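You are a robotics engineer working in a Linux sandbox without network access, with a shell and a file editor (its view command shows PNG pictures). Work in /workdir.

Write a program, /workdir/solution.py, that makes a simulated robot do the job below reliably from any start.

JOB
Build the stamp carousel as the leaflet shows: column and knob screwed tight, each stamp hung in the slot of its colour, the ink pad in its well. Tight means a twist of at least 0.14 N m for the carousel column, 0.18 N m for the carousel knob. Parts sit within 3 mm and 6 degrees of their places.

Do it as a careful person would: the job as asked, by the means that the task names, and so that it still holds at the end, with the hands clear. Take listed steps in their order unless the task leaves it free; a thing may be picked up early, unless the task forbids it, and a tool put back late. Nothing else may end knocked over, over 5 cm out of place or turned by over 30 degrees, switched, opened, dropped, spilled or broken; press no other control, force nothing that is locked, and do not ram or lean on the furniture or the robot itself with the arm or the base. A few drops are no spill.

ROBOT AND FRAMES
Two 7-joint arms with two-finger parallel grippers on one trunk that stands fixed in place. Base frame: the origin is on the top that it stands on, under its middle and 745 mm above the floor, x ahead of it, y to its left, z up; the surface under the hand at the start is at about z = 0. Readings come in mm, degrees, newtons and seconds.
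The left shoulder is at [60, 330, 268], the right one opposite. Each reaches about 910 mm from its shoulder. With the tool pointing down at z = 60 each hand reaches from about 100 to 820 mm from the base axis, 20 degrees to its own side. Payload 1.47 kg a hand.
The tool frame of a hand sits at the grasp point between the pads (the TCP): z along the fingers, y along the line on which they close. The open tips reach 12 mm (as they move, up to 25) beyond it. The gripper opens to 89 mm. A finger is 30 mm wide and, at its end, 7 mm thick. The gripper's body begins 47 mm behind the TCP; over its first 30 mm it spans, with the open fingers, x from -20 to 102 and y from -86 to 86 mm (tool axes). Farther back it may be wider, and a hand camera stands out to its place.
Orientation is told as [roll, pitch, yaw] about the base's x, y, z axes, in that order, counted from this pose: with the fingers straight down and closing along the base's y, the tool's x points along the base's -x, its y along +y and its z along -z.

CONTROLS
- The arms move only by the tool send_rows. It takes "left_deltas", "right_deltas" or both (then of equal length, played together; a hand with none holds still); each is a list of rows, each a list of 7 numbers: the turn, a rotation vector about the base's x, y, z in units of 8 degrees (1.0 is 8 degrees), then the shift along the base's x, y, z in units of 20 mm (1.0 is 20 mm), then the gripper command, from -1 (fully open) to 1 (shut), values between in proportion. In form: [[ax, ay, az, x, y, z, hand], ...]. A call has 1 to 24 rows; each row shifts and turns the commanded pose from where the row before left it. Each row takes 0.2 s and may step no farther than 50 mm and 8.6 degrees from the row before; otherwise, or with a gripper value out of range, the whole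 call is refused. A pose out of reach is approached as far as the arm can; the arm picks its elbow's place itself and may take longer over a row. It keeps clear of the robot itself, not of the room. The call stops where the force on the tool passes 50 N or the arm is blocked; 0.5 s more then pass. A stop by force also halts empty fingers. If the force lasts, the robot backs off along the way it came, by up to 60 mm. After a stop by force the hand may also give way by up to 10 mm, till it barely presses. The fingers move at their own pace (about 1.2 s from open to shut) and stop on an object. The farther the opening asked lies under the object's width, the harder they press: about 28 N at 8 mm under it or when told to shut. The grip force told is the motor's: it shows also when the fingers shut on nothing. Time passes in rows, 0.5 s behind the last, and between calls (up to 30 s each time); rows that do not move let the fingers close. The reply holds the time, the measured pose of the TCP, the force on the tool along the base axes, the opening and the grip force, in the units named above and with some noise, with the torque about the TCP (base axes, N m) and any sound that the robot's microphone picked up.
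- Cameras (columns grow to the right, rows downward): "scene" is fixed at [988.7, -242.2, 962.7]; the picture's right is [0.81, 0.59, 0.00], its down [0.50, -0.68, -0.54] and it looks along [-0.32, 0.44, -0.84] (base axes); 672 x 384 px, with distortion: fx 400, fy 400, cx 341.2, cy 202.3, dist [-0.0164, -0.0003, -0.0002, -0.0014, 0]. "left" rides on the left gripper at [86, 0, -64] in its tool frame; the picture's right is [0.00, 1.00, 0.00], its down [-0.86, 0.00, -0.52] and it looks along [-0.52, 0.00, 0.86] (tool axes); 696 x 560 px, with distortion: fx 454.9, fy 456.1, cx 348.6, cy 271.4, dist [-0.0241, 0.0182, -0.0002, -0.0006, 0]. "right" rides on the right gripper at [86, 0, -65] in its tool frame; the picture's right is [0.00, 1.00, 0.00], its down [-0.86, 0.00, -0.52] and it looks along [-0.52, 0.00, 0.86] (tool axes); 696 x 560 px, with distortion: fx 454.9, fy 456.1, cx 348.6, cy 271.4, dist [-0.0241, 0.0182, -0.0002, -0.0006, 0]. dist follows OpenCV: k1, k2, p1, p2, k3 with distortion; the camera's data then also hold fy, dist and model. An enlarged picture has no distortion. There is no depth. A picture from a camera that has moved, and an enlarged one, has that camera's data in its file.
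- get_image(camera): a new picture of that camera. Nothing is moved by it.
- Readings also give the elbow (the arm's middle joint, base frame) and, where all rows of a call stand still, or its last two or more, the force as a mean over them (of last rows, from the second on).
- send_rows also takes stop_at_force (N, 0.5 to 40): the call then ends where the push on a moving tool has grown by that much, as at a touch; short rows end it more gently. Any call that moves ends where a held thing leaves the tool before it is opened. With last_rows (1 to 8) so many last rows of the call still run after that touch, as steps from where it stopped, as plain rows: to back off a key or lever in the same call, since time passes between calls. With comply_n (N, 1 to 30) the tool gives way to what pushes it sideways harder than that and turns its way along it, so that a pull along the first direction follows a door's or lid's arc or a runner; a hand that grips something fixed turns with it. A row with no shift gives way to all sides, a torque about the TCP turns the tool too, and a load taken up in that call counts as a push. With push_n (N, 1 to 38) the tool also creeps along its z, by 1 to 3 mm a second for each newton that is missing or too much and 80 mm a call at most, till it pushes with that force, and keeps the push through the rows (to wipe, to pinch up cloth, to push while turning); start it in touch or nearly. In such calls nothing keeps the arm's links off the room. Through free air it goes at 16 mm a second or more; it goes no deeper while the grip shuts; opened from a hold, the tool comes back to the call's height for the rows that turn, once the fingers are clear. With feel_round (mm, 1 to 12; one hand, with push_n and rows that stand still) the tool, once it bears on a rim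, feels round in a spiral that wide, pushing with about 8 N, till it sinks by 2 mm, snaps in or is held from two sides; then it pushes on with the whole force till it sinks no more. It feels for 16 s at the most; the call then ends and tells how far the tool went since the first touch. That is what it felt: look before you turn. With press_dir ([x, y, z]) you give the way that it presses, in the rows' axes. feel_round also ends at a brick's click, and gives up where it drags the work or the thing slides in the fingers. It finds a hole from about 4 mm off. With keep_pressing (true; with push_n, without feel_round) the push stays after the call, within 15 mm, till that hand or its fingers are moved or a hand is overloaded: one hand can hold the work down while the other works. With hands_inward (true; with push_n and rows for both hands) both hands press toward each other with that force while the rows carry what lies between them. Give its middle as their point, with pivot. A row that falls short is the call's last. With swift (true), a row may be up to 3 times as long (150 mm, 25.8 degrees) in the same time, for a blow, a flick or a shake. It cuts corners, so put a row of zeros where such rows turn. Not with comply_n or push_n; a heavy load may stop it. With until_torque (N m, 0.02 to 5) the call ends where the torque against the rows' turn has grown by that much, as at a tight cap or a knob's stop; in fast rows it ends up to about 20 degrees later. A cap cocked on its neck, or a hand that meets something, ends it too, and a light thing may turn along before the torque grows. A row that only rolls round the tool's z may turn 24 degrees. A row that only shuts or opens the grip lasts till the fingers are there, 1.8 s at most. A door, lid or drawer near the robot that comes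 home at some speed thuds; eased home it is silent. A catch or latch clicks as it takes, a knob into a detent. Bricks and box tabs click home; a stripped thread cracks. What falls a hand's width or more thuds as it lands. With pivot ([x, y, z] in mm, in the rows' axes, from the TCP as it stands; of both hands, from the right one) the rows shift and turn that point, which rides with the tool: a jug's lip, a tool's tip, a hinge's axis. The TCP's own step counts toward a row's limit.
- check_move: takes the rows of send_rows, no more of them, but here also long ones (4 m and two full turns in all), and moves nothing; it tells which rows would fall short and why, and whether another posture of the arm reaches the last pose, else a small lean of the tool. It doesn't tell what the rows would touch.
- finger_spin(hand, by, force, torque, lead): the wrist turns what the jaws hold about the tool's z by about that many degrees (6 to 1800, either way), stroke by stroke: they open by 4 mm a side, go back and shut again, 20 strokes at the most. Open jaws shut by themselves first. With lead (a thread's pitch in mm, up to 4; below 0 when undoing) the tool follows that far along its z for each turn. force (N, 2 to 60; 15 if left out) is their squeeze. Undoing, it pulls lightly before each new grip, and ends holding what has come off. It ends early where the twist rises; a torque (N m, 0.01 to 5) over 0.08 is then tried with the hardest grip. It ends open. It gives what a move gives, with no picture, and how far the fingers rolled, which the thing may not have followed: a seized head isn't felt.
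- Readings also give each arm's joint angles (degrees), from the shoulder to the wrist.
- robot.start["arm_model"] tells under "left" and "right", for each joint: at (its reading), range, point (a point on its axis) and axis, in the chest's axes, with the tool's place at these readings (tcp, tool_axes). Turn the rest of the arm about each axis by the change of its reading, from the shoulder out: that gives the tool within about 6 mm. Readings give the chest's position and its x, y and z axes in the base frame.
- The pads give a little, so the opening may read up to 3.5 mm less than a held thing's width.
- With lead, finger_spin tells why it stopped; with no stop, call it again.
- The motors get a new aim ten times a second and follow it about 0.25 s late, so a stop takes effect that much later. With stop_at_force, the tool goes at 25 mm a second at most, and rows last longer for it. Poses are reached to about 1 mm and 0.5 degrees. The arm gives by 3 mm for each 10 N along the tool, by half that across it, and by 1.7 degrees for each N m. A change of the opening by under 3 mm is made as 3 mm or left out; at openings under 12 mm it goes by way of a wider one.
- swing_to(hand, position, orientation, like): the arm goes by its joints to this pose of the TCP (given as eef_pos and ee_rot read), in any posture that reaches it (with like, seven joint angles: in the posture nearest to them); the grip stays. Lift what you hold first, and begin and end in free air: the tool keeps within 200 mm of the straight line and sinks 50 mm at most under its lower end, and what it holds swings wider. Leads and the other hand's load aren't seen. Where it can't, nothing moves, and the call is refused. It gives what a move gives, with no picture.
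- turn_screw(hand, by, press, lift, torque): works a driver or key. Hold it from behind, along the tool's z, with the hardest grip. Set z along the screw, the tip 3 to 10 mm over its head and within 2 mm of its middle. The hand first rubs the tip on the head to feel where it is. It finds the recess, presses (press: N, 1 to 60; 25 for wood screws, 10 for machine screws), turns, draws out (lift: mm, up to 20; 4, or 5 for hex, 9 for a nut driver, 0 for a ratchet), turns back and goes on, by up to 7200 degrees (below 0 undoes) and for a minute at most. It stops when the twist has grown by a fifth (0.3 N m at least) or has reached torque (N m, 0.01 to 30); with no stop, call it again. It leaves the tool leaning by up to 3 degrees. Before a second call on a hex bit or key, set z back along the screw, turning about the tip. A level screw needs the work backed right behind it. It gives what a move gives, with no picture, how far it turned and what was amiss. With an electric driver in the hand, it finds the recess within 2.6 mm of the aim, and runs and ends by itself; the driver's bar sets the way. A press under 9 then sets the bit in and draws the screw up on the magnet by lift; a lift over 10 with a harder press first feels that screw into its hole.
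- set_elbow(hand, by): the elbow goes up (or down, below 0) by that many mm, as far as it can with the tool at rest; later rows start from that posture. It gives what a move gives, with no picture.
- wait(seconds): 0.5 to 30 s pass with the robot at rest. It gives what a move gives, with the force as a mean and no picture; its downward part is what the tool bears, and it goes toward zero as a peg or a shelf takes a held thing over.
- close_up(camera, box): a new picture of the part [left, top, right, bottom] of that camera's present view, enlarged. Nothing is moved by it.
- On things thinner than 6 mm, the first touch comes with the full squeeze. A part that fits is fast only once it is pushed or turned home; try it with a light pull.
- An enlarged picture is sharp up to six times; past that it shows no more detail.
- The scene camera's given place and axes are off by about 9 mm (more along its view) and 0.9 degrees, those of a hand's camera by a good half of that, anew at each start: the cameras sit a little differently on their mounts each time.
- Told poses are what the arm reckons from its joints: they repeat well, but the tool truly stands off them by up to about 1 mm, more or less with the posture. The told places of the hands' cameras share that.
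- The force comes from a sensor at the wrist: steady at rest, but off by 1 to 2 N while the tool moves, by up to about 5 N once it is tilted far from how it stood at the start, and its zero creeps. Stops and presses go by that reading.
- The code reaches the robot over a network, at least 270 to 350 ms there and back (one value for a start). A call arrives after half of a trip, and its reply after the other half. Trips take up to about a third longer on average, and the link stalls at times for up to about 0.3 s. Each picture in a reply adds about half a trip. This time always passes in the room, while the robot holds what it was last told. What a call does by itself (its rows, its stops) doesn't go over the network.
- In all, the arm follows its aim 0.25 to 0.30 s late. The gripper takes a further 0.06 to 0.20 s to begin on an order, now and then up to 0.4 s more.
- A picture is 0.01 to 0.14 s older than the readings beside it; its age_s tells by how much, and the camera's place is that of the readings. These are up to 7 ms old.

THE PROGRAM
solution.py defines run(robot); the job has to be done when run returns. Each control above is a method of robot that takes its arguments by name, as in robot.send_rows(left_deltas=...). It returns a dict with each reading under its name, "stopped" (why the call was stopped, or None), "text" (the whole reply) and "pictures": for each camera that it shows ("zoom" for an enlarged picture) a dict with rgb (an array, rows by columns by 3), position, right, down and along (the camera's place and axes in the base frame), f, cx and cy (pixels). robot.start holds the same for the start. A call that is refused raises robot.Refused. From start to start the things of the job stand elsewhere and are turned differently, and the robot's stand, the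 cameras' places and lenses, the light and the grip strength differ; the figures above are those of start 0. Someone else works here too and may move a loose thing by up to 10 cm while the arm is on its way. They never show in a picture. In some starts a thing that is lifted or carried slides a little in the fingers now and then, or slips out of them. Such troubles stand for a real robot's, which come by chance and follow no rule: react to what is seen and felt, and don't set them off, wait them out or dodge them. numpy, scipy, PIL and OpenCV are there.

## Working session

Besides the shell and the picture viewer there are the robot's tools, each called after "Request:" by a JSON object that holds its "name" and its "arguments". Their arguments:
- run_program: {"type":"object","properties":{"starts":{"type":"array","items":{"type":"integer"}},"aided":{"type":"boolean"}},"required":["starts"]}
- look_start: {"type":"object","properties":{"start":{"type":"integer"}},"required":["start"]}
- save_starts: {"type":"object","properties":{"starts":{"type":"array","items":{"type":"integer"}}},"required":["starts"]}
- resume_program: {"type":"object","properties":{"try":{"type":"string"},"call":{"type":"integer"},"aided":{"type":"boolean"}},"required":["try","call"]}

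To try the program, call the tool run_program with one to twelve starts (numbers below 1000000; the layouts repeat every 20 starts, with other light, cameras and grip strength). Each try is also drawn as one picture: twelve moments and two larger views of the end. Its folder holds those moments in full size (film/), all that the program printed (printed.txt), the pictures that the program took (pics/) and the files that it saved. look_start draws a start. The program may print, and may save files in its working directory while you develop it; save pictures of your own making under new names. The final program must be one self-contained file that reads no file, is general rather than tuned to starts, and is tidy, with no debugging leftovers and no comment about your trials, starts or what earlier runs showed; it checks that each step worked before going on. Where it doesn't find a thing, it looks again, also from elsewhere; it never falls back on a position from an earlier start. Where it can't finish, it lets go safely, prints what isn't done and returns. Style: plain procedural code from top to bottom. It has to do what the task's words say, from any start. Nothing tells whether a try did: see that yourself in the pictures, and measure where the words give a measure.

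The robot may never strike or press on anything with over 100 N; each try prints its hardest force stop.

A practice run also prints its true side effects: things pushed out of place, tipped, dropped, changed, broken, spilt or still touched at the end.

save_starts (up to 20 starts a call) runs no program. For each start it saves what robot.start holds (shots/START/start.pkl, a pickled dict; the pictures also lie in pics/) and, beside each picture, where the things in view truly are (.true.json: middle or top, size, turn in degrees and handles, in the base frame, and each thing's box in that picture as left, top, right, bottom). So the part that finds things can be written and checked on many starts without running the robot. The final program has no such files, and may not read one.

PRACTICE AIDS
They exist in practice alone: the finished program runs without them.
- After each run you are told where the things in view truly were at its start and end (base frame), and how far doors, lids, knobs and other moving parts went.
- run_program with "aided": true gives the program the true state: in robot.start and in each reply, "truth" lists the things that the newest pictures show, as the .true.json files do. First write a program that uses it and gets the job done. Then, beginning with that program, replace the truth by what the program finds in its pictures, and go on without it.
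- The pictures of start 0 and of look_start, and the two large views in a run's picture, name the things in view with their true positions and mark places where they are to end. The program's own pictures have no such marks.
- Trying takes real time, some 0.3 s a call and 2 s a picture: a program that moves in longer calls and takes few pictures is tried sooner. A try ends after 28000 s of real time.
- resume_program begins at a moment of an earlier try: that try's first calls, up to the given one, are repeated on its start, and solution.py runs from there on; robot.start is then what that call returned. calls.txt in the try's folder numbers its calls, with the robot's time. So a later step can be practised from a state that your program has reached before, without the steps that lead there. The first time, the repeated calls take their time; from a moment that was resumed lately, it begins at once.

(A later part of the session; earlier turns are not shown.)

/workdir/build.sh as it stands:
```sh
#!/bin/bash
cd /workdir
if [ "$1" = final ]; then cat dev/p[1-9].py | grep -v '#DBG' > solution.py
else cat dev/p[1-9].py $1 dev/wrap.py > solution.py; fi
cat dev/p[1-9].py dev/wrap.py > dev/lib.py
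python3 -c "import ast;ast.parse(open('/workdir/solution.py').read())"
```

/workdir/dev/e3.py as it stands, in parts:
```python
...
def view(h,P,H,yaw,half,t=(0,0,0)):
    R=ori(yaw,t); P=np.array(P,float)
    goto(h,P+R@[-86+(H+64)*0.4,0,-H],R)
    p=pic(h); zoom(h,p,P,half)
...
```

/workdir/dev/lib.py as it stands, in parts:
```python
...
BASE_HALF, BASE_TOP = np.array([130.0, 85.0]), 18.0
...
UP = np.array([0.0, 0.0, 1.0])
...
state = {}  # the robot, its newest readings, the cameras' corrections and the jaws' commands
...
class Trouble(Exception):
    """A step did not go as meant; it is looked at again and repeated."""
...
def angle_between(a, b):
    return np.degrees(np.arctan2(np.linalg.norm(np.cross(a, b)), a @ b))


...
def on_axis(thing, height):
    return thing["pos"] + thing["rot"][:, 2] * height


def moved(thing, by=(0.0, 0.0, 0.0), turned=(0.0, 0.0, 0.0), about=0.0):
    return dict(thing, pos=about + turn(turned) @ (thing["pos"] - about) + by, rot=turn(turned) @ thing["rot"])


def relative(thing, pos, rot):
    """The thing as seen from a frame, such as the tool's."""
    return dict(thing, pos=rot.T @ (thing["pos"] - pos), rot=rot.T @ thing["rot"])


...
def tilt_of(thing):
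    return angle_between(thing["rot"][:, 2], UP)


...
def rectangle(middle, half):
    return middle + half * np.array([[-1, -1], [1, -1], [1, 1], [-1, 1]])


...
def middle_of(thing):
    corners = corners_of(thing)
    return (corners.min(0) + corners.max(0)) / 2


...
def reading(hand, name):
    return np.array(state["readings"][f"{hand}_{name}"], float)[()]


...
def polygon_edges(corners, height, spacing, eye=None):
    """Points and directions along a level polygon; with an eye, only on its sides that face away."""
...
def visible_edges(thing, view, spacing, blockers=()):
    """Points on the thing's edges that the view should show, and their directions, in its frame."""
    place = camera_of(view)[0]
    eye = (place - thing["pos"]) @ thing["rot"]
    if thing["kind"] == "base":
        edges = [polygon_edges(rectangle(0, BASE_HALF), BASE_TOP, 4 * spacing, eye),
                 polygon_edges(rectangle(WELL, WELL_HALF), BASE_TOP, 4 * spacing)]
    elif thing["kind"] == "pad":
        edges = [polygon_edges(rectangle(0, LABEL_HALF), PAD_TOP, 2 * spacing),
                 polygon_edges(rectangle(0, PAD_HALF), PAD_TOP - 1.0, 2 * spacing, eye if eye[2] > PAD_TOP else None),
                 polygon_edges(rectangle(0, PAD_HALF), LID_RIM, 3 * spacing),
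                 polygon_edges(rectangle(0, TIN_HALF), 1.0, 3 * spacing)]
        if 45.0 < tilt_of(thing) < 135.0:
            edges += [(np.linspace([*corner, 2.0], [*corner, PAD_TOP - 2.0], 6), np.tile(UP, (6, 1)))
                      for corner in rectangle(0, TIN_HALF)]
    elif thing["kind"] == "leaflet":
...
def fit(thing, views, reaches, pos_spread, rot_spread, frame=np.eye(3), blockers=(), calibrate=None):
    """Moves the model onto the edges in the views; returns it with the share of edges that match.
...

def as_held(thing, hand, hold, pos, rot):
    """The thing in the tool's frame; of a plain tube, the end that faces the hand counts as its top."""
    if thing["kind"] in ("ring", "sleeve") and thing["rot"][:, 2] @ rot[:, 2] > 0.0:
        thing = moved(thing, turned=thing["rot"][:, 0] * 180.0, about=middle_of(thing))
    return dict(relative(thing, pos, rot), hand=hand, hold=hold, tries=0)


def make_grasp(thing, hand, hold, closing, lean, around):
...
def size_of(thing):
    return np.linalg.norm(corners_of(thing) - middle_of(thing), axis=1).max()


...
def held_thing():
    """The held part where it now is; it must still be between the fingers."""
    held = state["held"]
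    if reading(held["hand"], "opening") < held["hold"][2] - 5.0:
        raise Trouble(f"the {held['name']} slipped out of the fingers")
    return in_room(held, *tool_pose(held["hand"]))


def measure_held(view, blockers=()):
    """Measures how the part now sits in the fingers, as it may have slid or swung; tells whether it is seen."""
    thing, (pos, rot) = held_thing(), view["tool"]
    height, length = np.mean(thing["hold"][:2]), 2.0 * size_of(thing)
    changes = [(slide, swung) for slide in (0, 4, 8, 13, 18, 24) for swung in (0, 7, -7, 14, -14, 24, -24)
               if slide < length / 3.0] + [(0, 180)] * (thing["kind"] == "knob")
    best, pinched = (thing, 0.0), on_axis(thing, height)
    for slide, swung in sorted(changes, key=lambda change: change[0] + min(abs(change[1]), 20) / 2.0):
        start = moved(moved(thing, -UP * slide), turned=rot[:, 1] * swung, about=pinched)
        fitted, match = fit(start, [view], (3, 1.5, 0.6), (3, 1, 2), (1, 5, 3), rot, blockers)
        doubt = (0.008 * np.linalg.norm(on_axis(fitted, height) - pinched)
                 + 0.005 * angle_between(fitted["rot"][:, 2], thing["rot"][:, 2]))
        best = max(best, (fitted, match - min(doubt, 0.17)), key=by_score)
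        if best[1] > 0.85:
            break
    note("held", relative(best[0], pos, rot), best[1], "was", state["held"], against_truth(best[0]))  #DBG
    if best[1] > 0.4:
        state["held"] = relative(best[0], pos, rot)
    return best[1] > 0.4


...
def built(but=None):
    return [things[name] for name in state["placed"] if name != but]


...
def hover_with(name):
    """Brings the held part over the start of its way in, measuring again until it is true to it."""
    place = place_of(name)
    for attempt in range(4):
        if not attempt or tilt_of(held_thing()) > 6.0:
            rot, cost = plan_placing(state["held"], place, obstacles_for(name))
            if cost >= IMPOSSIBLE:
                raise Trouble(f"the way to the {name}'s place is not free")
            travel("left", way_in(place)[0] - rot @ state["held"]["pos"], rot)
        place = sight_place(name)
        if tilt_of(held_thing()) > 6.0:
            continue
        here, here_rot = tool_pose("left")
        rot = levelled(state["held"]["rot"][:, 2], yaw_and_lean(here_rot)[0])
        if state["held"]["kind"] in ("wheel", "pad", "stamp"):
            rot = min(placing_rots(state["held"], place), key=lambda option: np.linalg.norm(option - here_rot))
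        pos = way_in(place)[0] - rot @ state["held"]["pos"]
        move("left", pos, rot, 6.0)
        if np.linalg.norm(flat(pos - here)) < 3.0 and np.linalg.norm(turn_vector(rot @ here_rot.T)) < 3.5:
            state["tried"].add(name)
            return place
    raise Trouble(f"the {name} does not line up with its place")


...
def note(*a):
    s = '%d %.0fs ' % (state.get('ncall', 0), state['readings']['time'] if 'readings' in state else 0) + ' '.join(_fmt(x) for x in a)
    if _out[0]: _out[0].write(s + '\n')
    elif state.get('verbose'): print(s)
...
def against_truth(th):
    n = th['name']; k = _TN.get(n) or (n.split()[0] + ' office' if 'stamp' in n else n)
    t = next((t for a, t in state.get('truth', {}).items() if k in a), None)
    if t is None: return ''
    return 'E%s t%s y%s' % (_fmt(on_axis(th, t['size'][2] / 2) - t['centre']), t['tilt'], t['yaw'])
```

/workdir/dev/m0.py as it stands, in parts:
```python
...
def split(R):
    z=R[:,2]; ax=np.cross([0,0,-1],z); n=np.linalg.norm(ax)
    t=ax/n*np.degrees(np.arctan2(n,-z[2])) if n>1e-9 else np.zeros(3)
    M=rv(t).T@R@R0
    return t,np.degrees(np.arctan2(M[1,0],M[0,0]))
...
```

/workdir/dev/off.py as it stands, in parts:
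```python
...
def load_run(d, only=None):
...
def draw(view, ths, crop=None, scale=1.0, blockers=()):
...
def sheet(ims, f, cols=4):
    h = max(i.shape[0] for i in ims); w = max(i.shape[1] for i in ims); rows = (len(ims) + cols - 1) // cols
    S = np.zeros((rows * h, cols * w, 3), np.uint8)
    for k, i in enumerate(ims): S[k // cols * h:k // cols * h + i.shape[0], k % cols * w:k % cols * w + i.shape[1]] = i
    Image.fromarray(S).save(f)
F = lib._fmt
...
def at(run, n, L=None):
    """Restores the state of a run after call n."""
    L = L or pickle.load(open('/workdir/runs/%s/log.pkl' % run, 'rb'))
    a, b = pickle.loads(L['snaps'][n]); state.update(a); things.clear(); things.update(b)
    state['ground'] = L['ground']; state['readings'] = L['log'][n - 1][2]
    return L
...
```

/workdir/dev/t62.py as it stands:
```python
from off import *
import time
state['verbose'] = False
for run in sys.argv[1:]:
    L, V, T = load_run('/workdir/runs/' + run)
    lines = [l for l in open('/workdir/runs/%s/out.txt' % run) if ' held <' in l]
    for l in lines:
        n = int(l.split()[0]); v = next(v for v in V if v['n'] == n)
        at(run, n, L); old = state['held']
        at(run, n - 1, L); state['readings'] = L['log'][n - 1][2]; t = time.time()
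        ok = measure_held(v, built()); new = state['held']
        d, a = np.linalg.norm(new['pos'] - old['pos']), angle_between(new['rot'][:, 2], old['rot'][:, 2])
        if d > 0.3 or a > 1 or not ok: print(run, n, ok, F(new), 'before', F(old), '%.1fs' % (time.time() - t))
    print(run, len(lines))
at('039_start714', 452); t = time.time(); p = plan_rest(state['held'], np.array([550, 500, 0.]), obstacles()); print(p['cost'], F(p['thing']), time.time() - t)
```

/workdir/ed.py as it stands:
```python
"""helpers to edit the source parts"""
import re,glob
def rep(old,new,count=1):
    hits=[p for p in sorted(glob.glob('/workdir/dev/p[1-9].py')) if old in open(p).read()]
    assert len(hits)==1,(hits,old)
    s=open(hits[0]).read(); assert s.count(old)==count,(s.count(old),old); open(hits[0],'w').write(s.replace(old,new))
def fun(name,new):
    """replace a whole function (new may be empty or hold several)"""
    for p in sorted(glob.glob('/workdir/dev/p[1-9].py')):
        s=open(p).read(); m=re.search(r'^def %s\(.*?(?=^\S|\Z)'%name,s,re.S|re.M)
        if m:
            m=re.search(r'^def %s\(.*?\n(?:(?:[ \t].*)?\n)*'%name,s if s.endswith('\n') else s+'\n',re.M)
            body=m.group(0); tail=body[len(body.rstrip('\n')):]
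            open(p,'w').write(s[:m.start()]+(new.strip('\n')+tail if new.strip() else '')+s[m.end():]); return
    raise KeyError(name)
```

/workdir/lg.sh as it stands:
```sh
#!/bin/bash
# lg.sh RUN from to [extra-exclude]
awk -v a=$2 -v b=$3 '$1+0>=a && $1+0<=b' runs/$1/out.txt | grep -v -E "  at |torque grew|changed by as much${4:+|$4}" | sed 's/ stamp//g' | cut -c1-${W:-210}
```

```bash
cd /workdir && python3 - <<'E'
from ed import *
rep('''        edges = [polygon_edges(rectangle(0, BASE_HALF), BASE_TOP, 4 * spacing, eye),
''','''        edges = [polygon_edges(rectangle(0, BASE_HALF), BASE_TOP, 4 * spacing, eye),
                 polygon_edges(rectangle(0, BASE_HALF)[::-1], 2.0, 4 * spacing, eye),
''')
rep('''    changes = [(slide, swung) for slide in (0, 4, 8, 13, 18, 24) for swung in (0, 7, -7, 14, -14, 24, -24)
               if slide < length / 3.0] + [(0, 180)] * (thing["kind"] == "knob")''',
'''    changes = [(slide, swung) for slide in (0, 4, -4, 8, -8, 13, 18, 24) for swung in (0, 7, -7, 14, -14, 24, -24)
               if slide < length / 3.0] + [(0, 180)] * (thing["kind"] == "knob")''')
rep('key=lambda change: change[0] + min(','key=lambda change: abs(change[0]) + min(')
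E
./build.sh && cd dev && sed -i '$d' t62.py && timeout 550 python3 t62.py 047_start911 044_start913 043_start800 042_start813 047_start902 044_start900 2>&1 | cut -c1-200; W=200 ../lg.sh 2>/dev/null | head -1
```

```text
047_start911 221 True <knob [-12.7 0.3 27.9] t140.6>2 y-34.9> before <knob [-8.9 0.4 37.1] t155.9>1 y-32.0> 1.0s
047_start911 223 True <knob [-2.1 1.1 33.2] t168.6>-7 y-32.2> before <knob [-12.0 0.3 28.0] t140.8>2 y-35.2> 1.0s
047_start911 9
044_start913 24
043_start800 212 True <knob [-5.5 0.6 40.5] t166.4>2 y46.4> before <knob [-14.1 0.3 34.2] t140.1>3 y54.6> 1.3s
043_start800 233 True <knob [-9.6 1.2 40.2] t154.9>-3 y-18.0> before <knob [-13.0 0.2 40.9] t151.0>1 y-15.5> 1.2s
043_start800 235 True <knob [-19.8 0.2 37.3] t139.5>1 y-17.6> before <knob [-23.8 0.3 32.4] t127.4>1 y-22.0> 1.0s
043_start800 238 True <knob [-23.6 0.2 31.8] t126.2>0 y-23.0> before <knob [-23.7 0.1 31.6] t125.7>0 y-22.9> 1.0s
043_start800 245 True <knob [-23.6 0.1 31.6] t126.8>1 y-21.7> before <knob [-23.8 0.1 31.9] t126.9>1 y-21.6> 1.0s
043_start800 28
042_start813 178 True <knob [9.4 0.6 23.1] t53.3>-180 y121.3> before <knob [15.7 1.3 17.0] t60.7>178 y114.2> 1.1s
042_start813 21
047_start902 198 True <dish [-6.4 0.2 21.8] t160.3>-1 y17.4> before <dish [-2.7 1.1 25.2] t165.1>-0 y17.4> 2.8s
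047_start902 447 True <purple stamp [-46.1 0.0 1.3] t70.8>1 y161.2> before <purple stamp [-48.6 0.1 7.2] t74.9>0 y156.5> 2.5s
047_start902 24
044_start900 464 True <teal stamp [0.3 -1.1 65.8] t179.1>150 y-119.7> before <teal stamp [-0.4 -1.1 67.4] t178.6>155 y-119.7> 3.2s
044_start900 23
```

```bash
cd /workdir && W=190 ./lg.sh 044_start913 195 215 "  at " | head -30; W=190 ./lg.sh 047_start902 188 204 "  at " | head
```

```text
198 476s seen <knob [746.9 -170.2 31.2] t180.0>-67 y179.4> 1.09 was <knob [745.4 -170.3 33.5] t179.7>3 y-180.0> 
198 476s found <knob [746.9 -170.2 31.2] t180.0>-67 y179.4> 
201 484s gripped knob 0.00 14.10 27.90
203 487s rest <knob [533.6 -94.0 13.7] t90.0>80 y170.2> 19.58 [80.00 [34.5 -6.0 0.0]]
204 489s    >> set_elbow right hand out of reach, approached as far as the arm can: row 1
207 496s held <knob [-19.0 0.5 32.1] t126.3>-3 y40.8> 0.66 was <knob [-0.3 1.6 18.5] t55.0>180 y135.8> 
207 496s rest <knob [528.0 -32.0 0.0] t0.0>123 y93.4> 7.78 [-60.00 [45.2 29.0 -0.0]]
208 499s    >> set_elbow right hand out of reach, approached as far as the arm can: row 1
211 510s held <knob [0.6 -0.7 17.8] t54.2>-180 y136.7> 0.66 was <knob [-19.0 0.5 32.1] t126.3>-3 y40.8> 
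211 510s rest <knob [496.3 -68.0 13.7] t90.0>100 y-170.4> 19.16 [100.00 [35.3 6.0 -0.0]]
212 513s    >> set_elbow right hand out of reach, approached as far as the arm can: row 1
215 522s held <knob [1.6 -0.9 16.6] t54.1>180 y136.2> 0.90 was <knob [0.6 -0.7 17.8] t54.2>-180 y136.7> 
190 475s seen <dish [699.3 -114.2 5.5] t11.0>2 y-17.0> 0.91 was <dish [699.2 -112.0 5.5] t11.0>1 y10.2> 
190 475s found <dish [699.3 -114.2 5.5] t11.0>2 y-17.0> 
193 487s gripped dish 0.00 57.20 27.40
196 491s rest <dish [496.0 -76.0 0.0] t0.0>-60 y-76.9> 5.63 [120.00 [-12.9 -7.5 0.0]]
198 496s held <dish [-5.1 0.9 28.1] t172.3>-16 y15.1> 0.25 was <dish [-2.7 1.1 25.2] t165.1>-0 y17.4> 
201 507s touch 35.10 <dish [496.5 -75.6 8.8] t0.2>-73 y-77.0> [0.2 -0.1 1.0]
```

```bash
cd /workdir/dev && cat > t72.py <<'E'
from off import *
ims=[]
for run,n in (('047_start911',221),('043_start800',212),('047_start902',198)):
    L,V,T=load_run('/workdir/runs/'+run,only=[n]); view=V[-1]
    at(run,n-1,L); state['readings']=L['log'][n-1][2]
    thing,(pos,rot)=held_thing(),view['tool']; height=np.mean(thing['hold'][:2]); pinched=on_axis(thing,height); R=[]
    print(run,n,F(state['held']),reading(thing['hand'],'opening'))
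    for slide in (0,4,-4,8,-8,-12):
        for sw in (0,7,-7,14,-14,24,-24):
            st=moved(moved(thing,-UP*slide),turned=rot[:,1]*sw,about=pinched)
            f,m=fit(st,[view],(3,1.5,0.6),(3,1,2),(1,5,3),rot,built())
            R.append((m,slide,sw,f))
    R.sort(key=lambda r:-r[0])
    for m,s,w,f in R[:5]+[r for r in R if r[2]==0]: print('  %.2f'%m,s,w,F(relative(f,pos,rot)))
    ims+=[draw(view,[thing],scale=.6),draw(view,[R[0][3]],scale=.6),draw(view,[[r for r in R if r[2]==0][0][3]],scale=.6)]
sheet(ims,'/workdir/v/a.png',3)
E
python3 t72.py
```

```text
047_start911 221 <knob [-5.0 0.4 40.9] t168.0>1 y-30.6> 27.6
  0.99 -8 -24 <knob [-12.7 0.3 27.9] t140.6>2 y-34.9>
  0.97 -12 -24 <knob [-12.7 0.3 27.8] t140.4>2 y-35.0>
  0.96 -12 -14 <knob [-12.5 0.3 27.9] t140.8>2 y-34.9>
  0.95 -4 -14 <knob [-12.7 0.5 28.2] t141.1>2 y-35.3>
  0.94 -8 -14 <knob [-12.7 0.4 28.1] t140.9>2 y-35.1>
  0.88 -4 0 <knob [-3.0 1.1 33.6] t169.0>-6 y-32.2>
  0.88 -8 0 <knob [-2.9 1.1 33.4] t168.9>-7 y-32.3>
  0.56 -12 0 <knob [1.2 1.5 28.3] t170.3>-3 y-31.1>
  0.51 0 0 <knob [-8.6 0.5 37.2] t156.5>1 y-31.8>
  0.38 4 0 <knob [-3.3 0.3 45.2] t172.3>2 y-30.2>
  0.25 8 0 <knob [-6.5 1.0 49.0] t168.2>2 y-30.2>
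043_start800 212 <knob [-6.2 -0.3 41.4] t165.2>0 y46.0> 27.7
  0.89 0 -24 <knob [-14.1 0.3 34.2] t140.1>3 y54.6>
  0.89 -4 -24 <knob [-14.1 0.3 33.8] t139.7>3 y54.8>
  0.88 4 -24 <knob [-14.0 0.3 34.4] t140.5>3 y54.4>
  0.86 -4 -14 <knob [-11.5 0.2 34.8] t144.5>3 y53.1>
  0.86 -8 -24 <knob [-13.8 0.3 33.6] t139.8>3 y54.7>
  0.80 4 0 <knob [-5.6 0.5 40.7] t166.5>3 y46.5>
  0.79 0 0 <knob [-5.4 0.6 40.5] t166.6>3 y46.5>
  0.78 -4 0 <knob [-5.4 0.5 40.5] t166.7>3 y46.7>
  0.41 -8 0 <knob [-5.9 0.2 31.5] t158.5>3 y48.5>
  0.38 8 0 <knob [-12.8 -0.1 47.0] t155.4>4 y50.7>
  0.35 -12 0 <knob [-8.0 0.8 32.8] t163.0>-2 y45.2>
047_start902 198 <dish [-2.7 1.1 25.2] t165.1>-0 y17.4> 56.9
  0.85 -4 0 <dish [-6.4 0.2 21.8] t160.3>-1 y17.4>
  0.84 -8 0 <dish [-6.4 0.2 21.8] t160.3>-1 y17.2>
  0.50 -4 -14 <dish [-4.2 0.5 21.1] t155.9>8 y22.4>
  0.48 -4 -7 <dish [-1.8 0.9 19.3] t160.4>12 y23.4>
  0.48 -8 -14 <dish [-1.7 0.9 19.2] t160.1>11 y22.5>
  0.85 -4 0 <dish [-6.4 0.2 21.8] t160.3>-1 y17.4>
  0.84 -8 0 <dish [-6.4 0.2 21.8] t160.3>-1 y17.2>
  0.40 -12 0 <dish [-3.2 1.1 17.1] t159.4>-6 y14.7>
  0.25 0 0 <dish [-3.0 1.1 22.5] t161.9>7 y20.7>
  0.21 4 0 <dish [-5.0 1.0 30.0] t166.3>-3 y16.4>
  0.20 8 0 <dish [-6.7 0.8 33.3] t167.2>-3 y16.5>
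```

View /workdir/v/a.png

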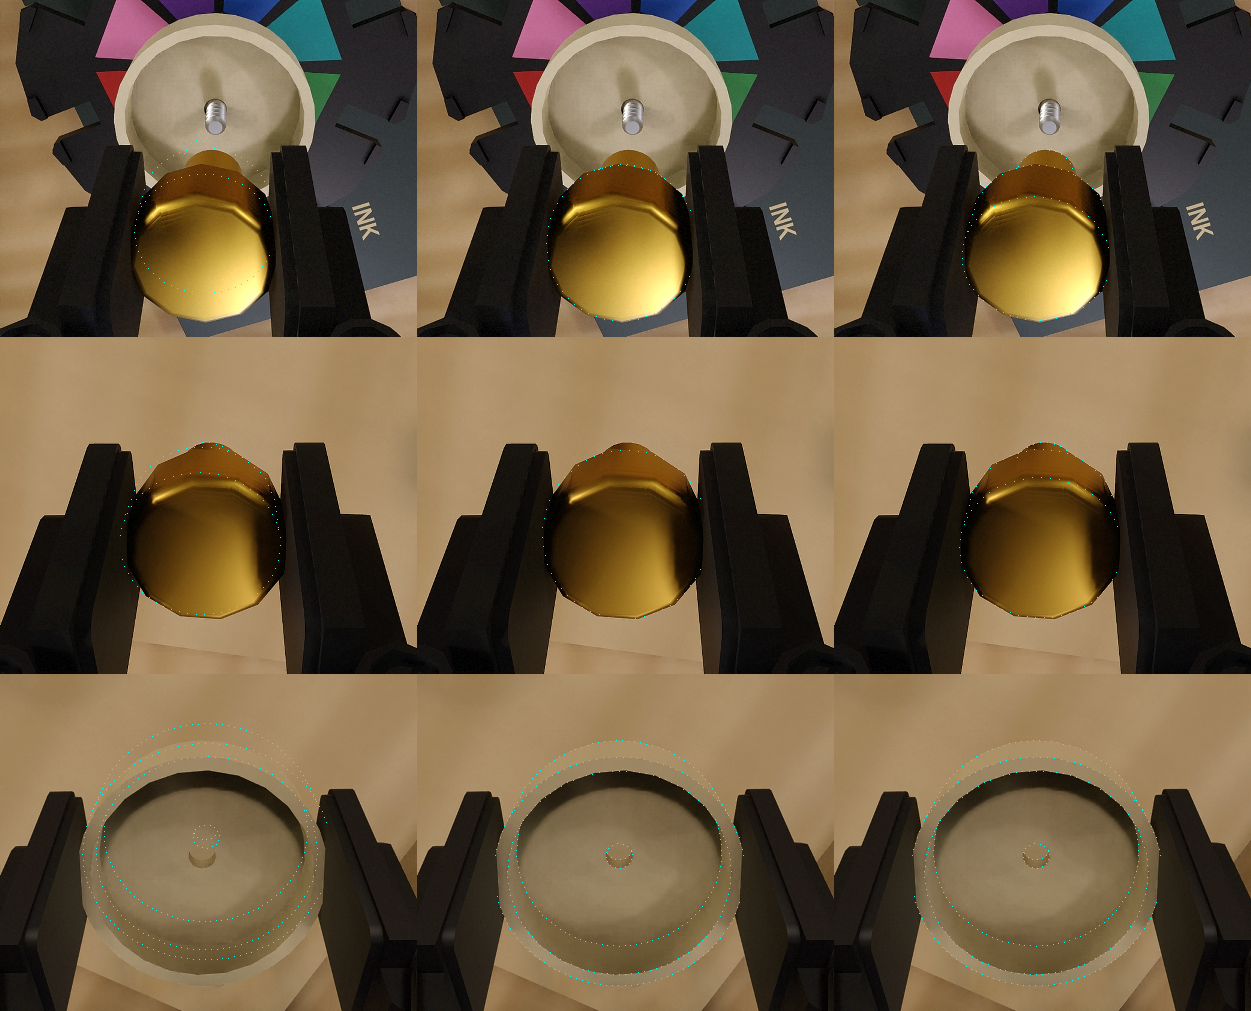

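```bash
cd /workdir && python3 - <<'E'
from ed import *
fun('measure_held','''def measure_held(view, blockers=()):
    """Measures how the part now sits in the fingers, as it may have slid or swung; tells whether it is seen.

    A pose counts for less the farther it is from the last one, and the fewer edges it has to match.
    """
    thing, (pos, rot) = held_thing(), view["tool"]
    height, length = np.mean(thing["hold"][:2]), 2.0 * size_of(thing)
    changes = [(slide, swung) for slide in (0, 4, -4, 8, -8, 13, 18, 24) for swung in (0, 7, -7, 14, -14, 24, -24)
               if slide < length / 3.0] + [(0, 180)] * (thing["kind"] == "knob")
    best, pinched, edges = (thing, 0.0), on_axis(thing, height), 1 + len(visible_edges(thing, view, 1.3, blockers)[0])
    for slide, swung in sorted(changes, key=lambda change: abs(change[0]) + min(abs(change[1]), 20) / 2.0):
        start = moved(moved(thing, -UP * slide), turned=rot[:, 1] * swung, about=pinched)
        fitted, match = fit(start, [view], (3, 1.5, 0.6), (3, 1, 2), (1, 5, 3), rot, blockers)
        change = (0.008 * np.linalg.norm(on_axis(fitted, height) - pinched)
                  + 0.005 * angle_between(fitted["rot"][:, 2], thing["rot"][:, 2]))
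        lost = max(1.0 - len(visible_edges(fitted, view, 1.3, blockers)[0]) / edges, 0.0)
        best = max(best, (fitted, match - min(change, 0.17) - 0.5 * lost), key=by_score)
        if best[1] > 0.85:
            break
    note("held", relative(best[0], pos, rot), best[1], "was", state["held"], against_truth(best[0]))  #DBG
    if best[1] > 0.4:
        state["held"] = relative(best[0], pos, rot)
    return best[1] > 0.4
''')
E
./build.sh && cd dev && cat > t62.py <<'E'
from off import *
import time,re
state['verbose'] = False
sc=[0]
def nt(*a):
    if a[0]=='held': sc[0]=a[2]
lib.note=nt
for run in sys.argv[1:]:
    run=os.path.basename(run)
    lines = [l for l in open('/workdir/runs/%s/out.txt' % run) if ' held <' in l]
    L, V, T = load_run('/workdir/runs/' + run, only=[int(l.split()[0]) for l in lines]); t0=time.time(); lo=1
    for l in lines:
        n = int(l.split()[0]); v = next(v for v in V if v['n'] == n)
        at(run, n, L); old = state['held']
        at(run, n - 1, L); state['readings'] = L['log'][n - 1][2]; t = time.time(); pr=state['held']
        ok = measure_held(v, built()); new = state['held']; lo=min(lo,sc[0])
        d, a = np.linalg.norm(new['pos'] - old['pos']), angle_between(new['rot'][:, 2], old['rot'][:, 2])
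        if d > 1 or a > 2 or sc[0]<0.55: print(run, n, '%.2f'%sc[0], F(new), 'before', F(old['pos']),'%.0f'%tilt_of(old), 'prior', F(pr['pos']),'%.0f'%tilt_of(pr))
    print(run, len(lines), '%.1fs'%(time.time()-t0),'low %.2f'%lo,flush=True)
E
(export OMP_NUM_THREADS=1; timeout 560 python3 t62.py ../runs/04[23]_start* > /tmp/a.txt 2>&1 & timeout 560 python3 t62.py ../runs/04[47]_start* > /tmp/b.txt 2>&1; wait); cat /tmp/a.txt /tmp/b.txt | grep -v "s low" | cut -c1-190; cat /tmp/a.txt /tmp/b.txt | grep "s low" | awk '{printf "%s/%s ", $3,$5}'
```

```text
Traceback (most recent call last):
  File "/workdir/dev/t62.py", line 11, in <module>
    L, V, T = load_run('/workdir/runs/' + run, only=[int(l.split()[0]) for l in lines]); t0=time.time(); lo=1
              ~~~~~~~~^^^^^^^^^^^^^^^^^^^^^^^^^^^^^^^^^^^^^^^^^^^^^^^^^^^^^^^^^^^^^^^^^
  File "/workdir/dev/off.py", line 21, in load_run
    f = files.pop(0); assert f.endswith(c + '.png'), (f, c)
IndexError: pop from empty list
044_start904 177 0.81 <knob [9.5 0.8 21.7] t54.2>-180 y108.8> before [13.3 1.2 17.1] 55 prior [7.9 0.1 20.9] 55
044_start904 441 0.68 <blue stamp [-45.6 0.1 1.3] t70.8>-1 y152.7> before [-44.9 0.2 0.6] 70 prior [-46.2 -0.4 3.4] 71
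044_start913 207 0.50 <knob [0.7 2.2 19.2] t57.0>-174 y139.8> before [-19.0 0.5 32.1] 126 prior [-0.3 1.6 18.5] 55
044_start914 477 0.97 <orange stamp [43.2 0.1 -3.7] t61.6>180 y0.1> before [43.7 0.0 -5.7] 57 prior [43.9 0.6 -3.4] 61
047_start902 198 0.78 <dish [-6.4 0.2 21.8] t160.3>-1 y17.4> before [-2.7 1.1 25.2] 165 prior [-2.7 1.1 25.2] 165
047_start902 447 0.74 <purple stamp [-46.1 0.0 1.3] t70.8>1 y161.2> before [-48.6 0.1 7.2] 75 prior [-47.1 0.0 2.6] 71
047_start903 501 0.96 <orange stamp [44.2 -0.8 -4.0] t61.2>180 y1.9> before [44.3 -0.9 -6.0] 55 prior [44.2 0.2 -3.4] 61
047_start908 481 0.69 <purple stamp [-44.9 -0.6 -0.9] t69.9>1 y-177.3> before [-46.2 -0.2 0.0] 71 prior [-46.5 1.0 2.3] 71
047_start911 221 0.81 <knob [-3.0 1.1 33.6] t169.0>-6 y-32.2> before [-8.9 0.4 37.1] 156 prior [-5.0 0.4 40.9] 168
047_start911 223 0.82 <knob [-2.1 1.1 33.2] t168.6>-7 y-32.2> before [-12.0 0.3 28.0] 141 prior [-8.9 0.4 37.1] 156
047_start918 110 0.74 <column [-0.4 -0.4 81.6] t179.9>151 y44.9> before [-2.5 -0.4 85.4] 178 prior [-3.7 0.3 85.3] 177
047_start918 469 0.63 <teal stamp [0.5 -0.8 66.6] t179.0>173 y7.8> before [-0.3 -0.9 67.9] 179 prior [0.9 0.1 66.9] 180
32.6s/0.67 27.8s/0.78 20.1s/0.68 20.4s/0.77 31.4s/0.71 34.8s/0.50 30.8s/0.68 20.0s/0.65 1.3s/0.79 22.5s/0.74 49.4s/0.57 37.0s/0.67 41.4s/0.75 0.0s/1.00 30.1s/0.69 25.4s/0.77 5.0s/0.71 24.1s/0.66 41.1s/0.63 15.9s/0.72 
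```

```bash
cd /workdir/dev && for d in ../runs/04[23]_start*; do echo -n "$(basename $d):$(ls $d/pics | wc -l) "; done; echo; (export OMP_NUM_THREADS=1; timeout 560 python3 t62.py ../runs/043_start80* > /tmp/a.txt 2>&1 & timeout 560 python3 t62.py ../runs/043_start81* ../runs/042_start813 > /tmp/b.txt 2>&1; wait); cat /tmp/a.txt /tmp/b.txt | grep -v "s low" | cut -c1-190; cat /tmp/a.txt /tmp/b.txt | grep "s low" | awk '{printf "%s/%s ", $3,$5}'
```

```text
042_start801:0 042_start804:192 042_start805:0 042_start808:0 042_start810:334 042_start811:188 042_start812:188 042_start813:210 042_start814:198 042_start817:218 043_start800:252 043_start802:238 043_start803:226 043_start806:180 043_start807:174 043_start809:186 043_start815:178 043_start816:292 043_start818:198 043_start819:176 
043_start800 212 0.77 <knob [-5.1 0.3 40.5] t167.3>6 y47.5> before [-14.1 0.3 34.2] 140 prior [-6.2 -0.3 41.4] 165
043_start800 233 0.49 <knob [-0.0 0.7 41.2] t177.2>34 y-13.9> before [-13.0 0.2 40.9] 151 prior [0.1 0.9 43.2] 180
043_start800 235 0.59 <knob [-14.9 0.1 38.4] t147.9>1 y-15.8> before [-23.8 0.3 32.4] 127 prior [-13.0 0.2 40.9] 151
043_start802 511 0.78 <yellow stamp [-48.0 0.3 1.8] t69.7>-0 y179.0> before [-46.9 0.2 4.0] 74 prior [-46.9 0.3 2.4] 71
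043_start803 432 0.78 <teal stamp [-48.5 -0.8 11.8] t85.1>-0 y176.2> before [-49.4 -0.9 12.7] 85 prior [-48.5 -0.2 13.5] 86
043_start803 499 0.96 <orange stamp [44.8 -1.0 -4.1] t61.5>179 y-3.8> before [45.2 -1.0 -6.1] 56 prior [44.3 0.9 -3.5] 61
043_start818 441 0.69 <yellow stamp [-47.3 -0.2 7.7] t77.2>1 y-172.0> before [-44.9 0.1 0.8] 70 prior [-45.8 1.2 2.8] 71
042_start813 178 0.77 <knob [9.4 0.6 23.1] t53.3>-180 y121.3> before [15.7 1.3 17.0] 61 prior [8.3 0.5 20.6] 55
042_start813 201 0.84 <knob [-15.5 -0.0 40.7] t141.2>1 y-9.1> before [-15.0 0.3 38.9] 140 prior [-13.9 -0.1 39.1] 145
39.3s/0.49 46.7s/0.60 36.8s/0.70 29.9s/0.72 22.6s/0.63 27.9s/0.75 25.1s/0.62 49.5s/0.64 37.7s/0.69 25.4s/0.68 33.0s/0.68 ls: cannot access '../runs/042_start801/pics': No such file or directory
ls: cannot access '../runs/042_start805/pics': No such file or directory
ls: cannot access '../runs/042_start808/pics': No such file or directory
```

```bash
cd /workdir/dev && cat > t72.py <<'E'
from off import *
ims=[]
for a in sys.argv[1:]:
    run,n=a.split(':'); n=int(n)
    L,V,T=load_run('/workdir/runs/'+run,only=[n]); view=V[-1]
    at(run,n-1,L); state['readings']=L['log'][n-1][2]
    thing,(pos,rot)=held_thing(),view['tool']; height=np.mean(thing['hold'][:2]); pinched=on_axis(thing,height); R=[]
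    print(run,n,F(state['held']),reading(thing['hand'],'opening'),len(visible_edges(thing,view,1.3)[0]))
    for slide in (0,4,-4,8,-8):
        for sw in (0,7,-7,14,-14,24,-24):
            st=moved(moved(thing,-UP*slide),turned=rot[:,1]*sw,about=pinched)
            f,m=fit(st,[view],(3,1.5,0.6),(3,1,2),(1,5,3),rot,built())
            R.append((m,slide,sw,f))
    R.sort(key=lambda r:-r[0])
    for m,s,w,f in R[:3]+[r for r in R if r[2]==0][:2]: print('  %.2f'%m,s,w,F(relative(f,pos,rot)),len(visible_edges(f,view,1.3)[0]))
    ims+=[draw(view,[thing],scale=.6),draw(view,[R[0][3]],scale=.6),draw(view,[[r for r in R if r[2]==0][0][3]],scale=.6)]
sheet(ims,'/workdir/v/a.png',3)
E
python3 t72.py 043_start818:441 043_start800:233 044_start913:207
```

```text
043_start818 441 <yellow stamp [-45.8 1.2 2.8] t71.2>0 y-175.1> 21.6 159
  0.74 0 0 <yellow stamp [-44.9 0.1 0.8] t69.8>1 y-174.6> 140
  0.74 -4 0 <yellow stamp [-44.6 0.0 0.5] t69.8>1 y-174.5> 140
  0.73 0 7 <yellow stamp [-47.3 -0.2 7.7] t77.2>1 y-172.0> 157
  0.74 0 0 <yellow stamp [-44.9 0.1 0.8] t69.8>1 y-174.6> 140
  0.74 -4 0 <yellow stamp [-44.6 0.0 0.5] t69.8>1 y-174.5> 140
043_start800 233 <knob [0.1 0.9 43.2] t179.8>0 y-14.4> 27.7 114
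  0.68 4 -24 <knob [-13.0 0.2 40.9] t151.0>1 y-15.5> 91
  0.68 8 -24 <knob [-13.1 0.2 41.0] t151.0>1 y-15.6> 91
  0.68 0 -14 <knob [-9.6 1.2 40.2] t154.9>-3 y-18.0> 88
  0.55 0 0 <knob [-0.0 0.7 41.2] t177.2>34 y-13.9> 109
  0.52 4 0 <knob [-2.9 0.4 51.0] t175.4>0 y-14.5> 116
044_start913 207 <knob [-0.3 1.6 18.5] t55.0>180 y135.8> 14.1 105
  0.60 -8 7 <knob [-5.8 1.9 12.4] t49.6>180 y139.4> 77
  0.59 -8 24 <knob [-9.9 1.1 11.5] t27.0>-173 y152.6> 98
  0.58 -8 0 <knob [-5.6 1.9 12.3] t49.9>180 y139.1> 78
  0.58 -8 0 <knob [-5.6 1.9 12.3] t49.9>180 y139.1> 78
  0.54 0 0 <knob [-0.1 1.9 17.8] t52.8>-172 y144.5> 95
```

View /workdir/v/a.png

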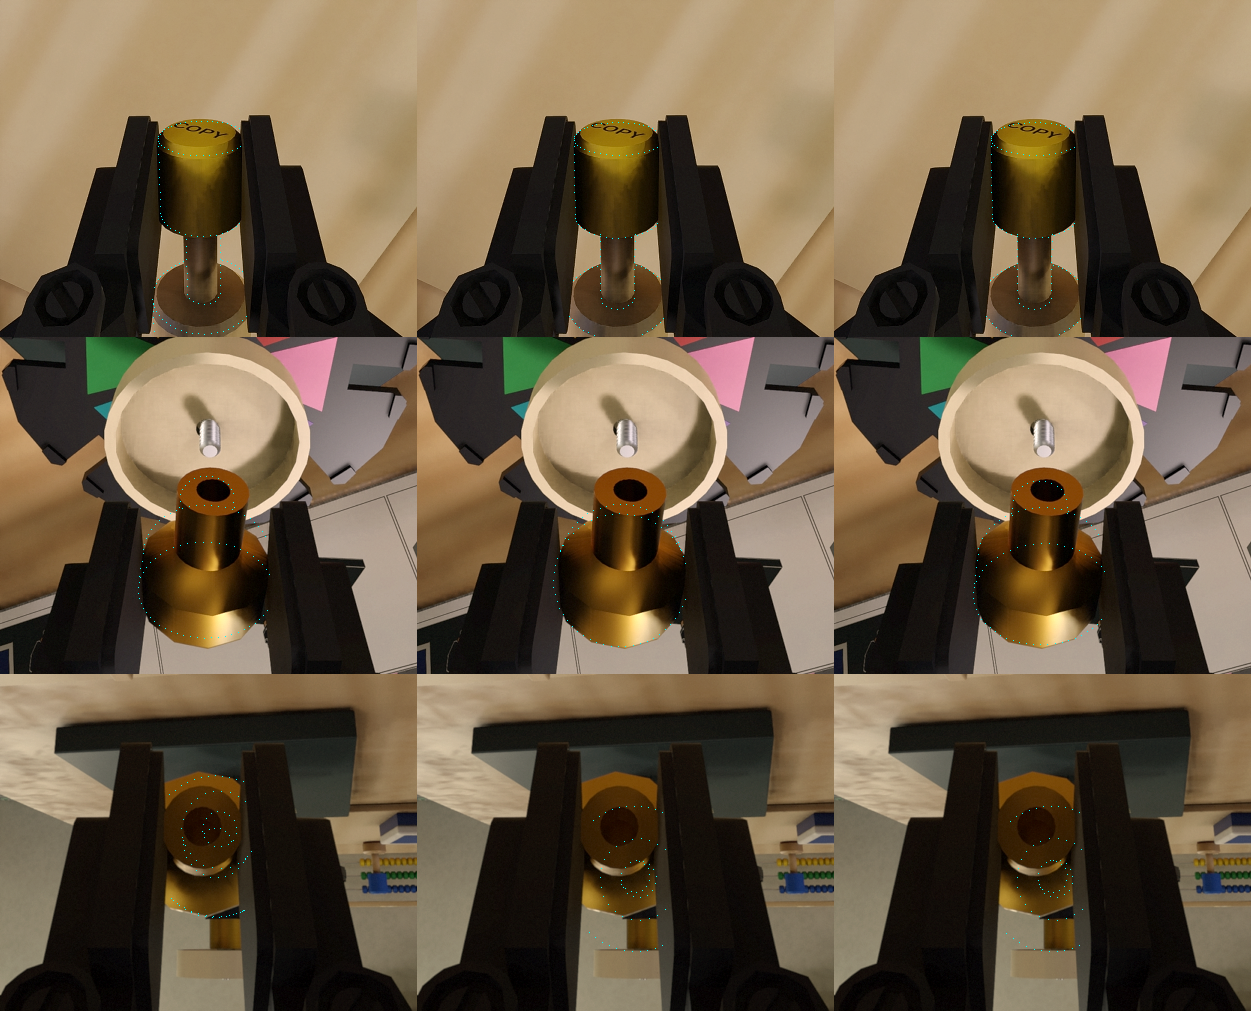

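```bash
cd /workdir && python3 - <<'E'
from ed import *
rep('''        lost = max(1.0 - len(visible_edges(fitted, view, 1.3, blockers)[0]) / edges, 0.0)
        best = max(best, (fitted, match - min(change, 0.17) - 0.5 * lost), key=by_score)''',
'''        lost = max(0.88 - len(visible_edges(fitted, view, 1.3, blockers)[0]) / edges, 0.0)
        best = max(best, (fitted, match - min(change, 0.17) - lost), key=by_score)''')
rep('''if slide < length / 3.0] + [(0, 180)] * (thing["kind"] == "knob")''','''if slide < length / 3.0] + [(0, swung) for swung in range(45, 330, 15) if thing["kind"] == "knob"]''')
fun('as_held','''def as_held(thing, hand, hold, pos, rot):
    """The thing in the tool's frame, centred by the fingers; of a plain tube, the end towards the hand is its top."""
    if thing["kind"] in ("ring", "sleeve") and thing["rot"][:, 2] @ rot[:, 2] > 0.0:
        thing = moved(thing, turned=thing["rot"][:, 0] * 180.0, about=middle_of(thing))
    aside = (on_axis(thing, np.mean(hold[:2])) - pos) @ rot[:, 1]
    return dict(relative(thing, pos + rot[:, 1] * aside, rot), hand=hand, hold=hold, tries=0)
''')
rep('''        if tilt_of(held_thing()) > 6.0:
            continue
''','''        if tilt_of(held_thing()) > 11.0:
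            state["held"]["tries"] += 1
            raise Trouble(f"the {name} has swung in the fingers")
        if tilt_of(held_thing()) > 6.0:
            continue
''')
E
./build.sh && cd dev && sed -i "s/t = time.time(); pr=state\['held'\]/t = time.time(); pr=state['held']; pr=state['held']=pr if abs(on_axis(pr,np.mean(pr['hold'][:2]))[1])<1.2 else dict(pr,pos=pr['pos']-[0,on_axis(pr,np.mean(pr['hold'][:2]))[1],0])/" t62.py && (export OMP_NUM_THREADS=1; timeout 570 python3 t62.py ../runs/043_start8{00,02,03,16,18} ../runs/042_start8{10,13,04} > /tmp/a.txt 2>&1 & timeout 570 python3 t62.py ../runs/044_start9{13,04,00,14} ../runs/047_start9{02,03,11,18} > /tmp/b.txt 2>&1; wait); cat /tmp/a.txt /tmp/b.txt | grep -v "s low" | cut -c1-190; cat /tmp/a.txt /tmp/b.txt | grep "s low" | awk '{printf "%s/%s ", $3,$5}'
```

```text
043_start800 212 0.80 <knob [-5.5 0.6 40.5] t166.4>2 y46.4> before [-14.1 0.3 34.2] 140 prior [-6.2 -0.3 41.4] 165
043_start800 233 0.70 <knob [22.6 2.4 16.8] t83.5>-176 y-110.5> before [-13.0 0.2 40.9] 151 prior [0.1 0.9 43.2] 180
043_start800 235 0.73 <knob [22.1 1.8 13.7] t80.4>-177 y-121.7> before [-23.8 0.3 32.4] 127 prior [-13.0 0.2 40.9] 151
043_start802 511 0.78 <yellow stamp [-48.0 0.3 1.8] t69.7>-0 y179.0> before [-46.9 0.2 4.0] 74 prior [-46.9 0.3 2.4] 71
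043_start803 432 0.82 <teal stamp [-48.5 -0.8 11.8] t85.1>-0 y176.2> before [-49.4 -0.9 12.7] 85 prior [-48.5 -0.2 13.5] 86
043_start803 499 0.97 <orange stamp [44.8 -1.0 -4.1] t61.5>179 y-3.8> before [45.2 -1.0 -6.1] 56 prior [44.3 0.9 -3.5] 61
042_start810 324 0.91 <orange stamp [7.0 0.7 13.3] t61.8>-180 y11.7> before [9.3 0.8 9.9] 57 prior [6.7 0.1 14.2] 61
042_start810 341 0.68 <orange stamp [26.3 0.6 55.3] t139.5>180 y163.6> before [25.0 0.6 56.3] 144 prior [25.1 0.5 58.3] 141
042_start810 585 0.86 <green stamp [0.5 0.7 14.7] t60.9>-179 y4.3> before [2.0 0.6 12.2] 55 prior [0.3 -0.1 16.4] 61
042_start813 178 0.77 <knob [9.4 0.6 23.1] t53.3>-180 y121.3> before [15.7 1.3 17.0] 61 prior [8.3 0.5 20.6] 55
044_start913 207 0.87 <knob [2.2 -1.4 16.6] t54.6>179 y135.8> before [-19.0 0.5 32.1] 126 prior [-0.3 -0.0 18.5] 55
044_start904 177 0.84 <knob [9.5 0.8 21.7] t54.2>-180 y108.8> before [13.3 1.2 17.1] 55 prior [7.9 0.1 20.9] 55
044_start904 441 0.71 <blue stamp [-45.6 0.1 1.3] t70.8>-1 y152.7> before [-44.9 0.2 0.6] 70 prior [-46.2 -0.4 3.4] 71
044_start900 464 0.69 <teal stamp [0.3 -1.1 65.8] t179.1>150 y-119.7> before [-0.4 -1.1 67.4] 179 prior [0.3 -0.7 66.9] 180
047_start902 198 0.79 <dish [-6.4 0.2 21.8] t160.3>-1 y17.4> before [-2.7 1.1 25.2] 165 prior [-2.7 1.1 25.2] 165
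047_start902 447 0.74 <purple stamp [-46.1 0.0 1.3] t70.8>1 y161.2> before [-48.6 0.1 7.2] 75 prior [-47.1 0.0 2.6] 71
047_start903 501 0.98 <orange stamp [44.2 -0.8 -4.0] t61.2>180 y1.9> before [44.3 -0.9 -6.0] 55 prior [44.2 0.2 -3.4] 61
047_start911 221 0.81 <knob [-3.0 1.1 33.6] t169.0>-6 y-32.2> before [-8.9 0.4 37.1] 156 prior [-5.0 0.4 40.9] 168
047_start911 223 0.82 <knob [-2.1 1.1 33.2] t168.6>-7 y-32.2> before [-12.0 0.3 28.0] 141 prior [-8.9 0.4 37.1] 156
047_start918 110 0.76 <column [-0.4 -0.4 81.6] t179.9>151 y44.9> before [-2.5 -0.4 85.4] 178 prior [-3.7 0.3 85.3] 177
047_start918 469 0.66 <teal stamp [0.5 -0.8 66.6] t179.0>173 y7.8> before [-0.3 -0.9 67.9] 179 prior [0.9 0.1 66.9] 180
45.5s/0.70 49.4s/0.60 34.8s/0.71 51.7s/0.68 35.6s/0.71 58.5s/0.68 31.7s/0.68 29.2s/0.66 37.2s/0.66 22.1s/0.71 36.8s/0.69 30.7s/0.68 54.2s/0.61 29.7s/0.71 6.2s/0.73 40.3s/0.66 
```

```bash
cd /workdir; grep -n "column" runs/047_start906/out.txt | cut -c1-190 | head -40; grep -h -B1 "found <column" runs/04[347]*/out.txt | grep -v "^--" | awk '/score/{s=$4} /found/{if(s!=""){print $1,s,$5,$6,$7,$8}; s=""}' | awk '$1<40' | awk '{printf "%s(%s) ",$2,substr($6,1,3)}'
```

```text
45:34 79s found <column [311.9 765.9 -0.0] t0.0>-149 y-0.0> 
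56:34 79s plan column direct left [55 95 11.60 13] 0 0.00 [311.9 765.9 87.0] [-120.00 [0.0 -0.0 0.0]]
59:37 116s doubt <column [311.9 765.9 -0.0] t0.0>-149 y-0.0> [<column [309.0 762.8 8.0] t0.0>-75 y0.0> 0.12] 
60:37 116s not found [[column [None 0.00]]]
61:38 116s seen <column [312.6 765.7 0.0] t0.0>26 y-0.0> 0.03 was <column [311.9 765.9 -0.0] t0.0>-149 y-0.0> 
62:38 116s not found [[column [None 0.00]]]
64:40 121s doubt <column [311.9 765.9 -0.0] t0.0>-149 y-0.0> [<column [313.4 763.6 -0.0] t0.0>133 y0.0> 0.07] 
65:40 121s not found [[column [<column [290.6 856.6 -0.0] t0.0>-95 y0.0> 0.36]]]
66:40 121s not found [[column [<column [290.6 856.6 -0.0] t0.0>-95 y0.0> 0.36]]]
68:42 132s doubt <column [311.9 765.9 -0.0] t0.0>-149 y-0.0> [<column [311.6 764.7 -0.0] t0.0>-106 y-0.1> 0.24] 
69:42 132s not found [[column [<column [401.7 864.9 -0.0] t0.0>36 y-0.0> 0.24]]]
70:42 132s not found [[column [<column [443.1 524.5 8.0] t0.0>-48 y0.4> 0.35]]]
72:44 142s not found [[column [<column [503.1 599.8 0.0] t0.0>46 y0.2> 0.38]]]
73:44 142s not found [[column [<column [503.1 599.8 0.0] t0.0>46 y0.2> 0.38]]]
76:46 151s found <column [680.9 555.1 8.0] t0.0>-62 y0.3> 
77:46 151s plan column direct left [55 95 11.60 13] 0 5.30 [680.9 555.1 95.0] [-165.00 [0.0 0.0 -0.0]]
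78:49 158s seen <column [681.8 554.6 17.3] t0.0>-0 y-0.6> 0.41 was <column [680.9 555.1 8.0] t0.0>-62 y0.3> 
79:49 158s not found [[column [<column [681.9 554.8 17.3] t0.0>6 y0.1> 0.41]]]
82:51 166s found <column [434.6 19.2 8.0] t0.0>17 y-0.0> 
83:51 166s plan column direct left [55 95 11.60 13] 0 0.00 [434.6 19.2 95.0] [135.00 [-0.0 0.0 0.0]]
85:54 181s seen <column [435.3 19.7 8.0] t0.0>-26 y2.1> 0.86 was <column [434.6 19.2 8.0] t0.0>17 y-0.0> 
86:54 181s found <column [435.3 19.7 8.0] t0.0>-26 y2.1> 
87:57 193s gripped column 0.00 11.60 27.80
89:60 197s TROUBLE the column slipped out of the fingers
91:64 204s doubt <column [435.0 19.7 0.0] t0.1>-135 y2.1> [<column [434.1 20.5 -0.0] t0.0>32 y2.3> 0.24] 
92:64 204s not found [[column [<column [345.9 -81.5 0.0] t0.0>-131 y-0.1> 0.38]]]
93:64 204s not found [[column [<column [345.9 -81.5 0.0] t0.0>-131 y-0.1> 0.38]]]
96:66 228s doubt <column [435.0 19.7 0.0] t0.1>-135 y2.1> [<column [435.0 19.6 0.0] t0.0>162 y2.0> 0.26] 
97:66 228s not found [[column [<column [322.2 37.9 10.7] t90.0>6 y96.3> 0.35]] [pad [None 0.00]]]
98:66 228s not found [[column [<column [322.2 37.9 10.7] t90.0>6 y96.3> 0.35]]]
100:69 264s doubt <column [435.0 19.7 0.0] t0.1>-135 y2.1> [<column [432.6 19.4 -0.0] t0.0>40 y2.2> 0.22] 
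101:69 264s not found [[column [<column [239.9 -177.1 33.8] t95.4>71 y-176.7> 0.28]] [pad [None 0.00]]]
102:69 264s not found [[column [<column [322.2 37.9 10.7] t90.0>6 y96.3> 0.35]]]
106:71 300s not found [[column [<column [687.2 568.8 8.0] t0.0>1 y-0.4> 0.27]]]
107:71 300s not found [[column [<column [322.2 37.9 10.7] t90.0>6 y96.3> 0.35]]]
110:74 334s not found [[column [<column [373.3 -92.6 -0.0] t0.0>-97 y0.3> 0.36]]]
111:74 334s not found [[column [<column [687.2 568.8 8.0] t0.0>1 y-0.4> 0.27]]]
113:76 368s not found [[column [<column [317.3 66.8 10.8] t90.0>-122 y148.1> 0.47]]]
114:76 368s not found [[column [<column [317.3 66.8 10.8] t90.0>-122 y148.1> 0.47]]]
117:79 404s not found [[column [<column [423.7 549.2 0.0] t0.0>6 y0.1> 0.40]]]
0.70(t0.) 0.73(t0.) 0.75(t0.) 0.73(t0.) 0.73(t0.) 0.65(t0.) 0.77(t0.) 0.59(t0.) 0.73(t0.) 0.80(t0.) 0.72(t0.) 0.68(t0.) 0.63(t0.) 0.78(t0.) 0.77(t0.) 0.70(t0.) 0.76(t0.) 0.83(t0.) 0.73(t0.) 0.75(t0.) 0.71(t0.) 0.72(t0.) 0.72(t0.) 0.76(t0.) 0.77(t0.) 0.72(t0.) 0.67(t0.) 0.81(t0.) 0.65(t0.) 0.75(t0.) 
```

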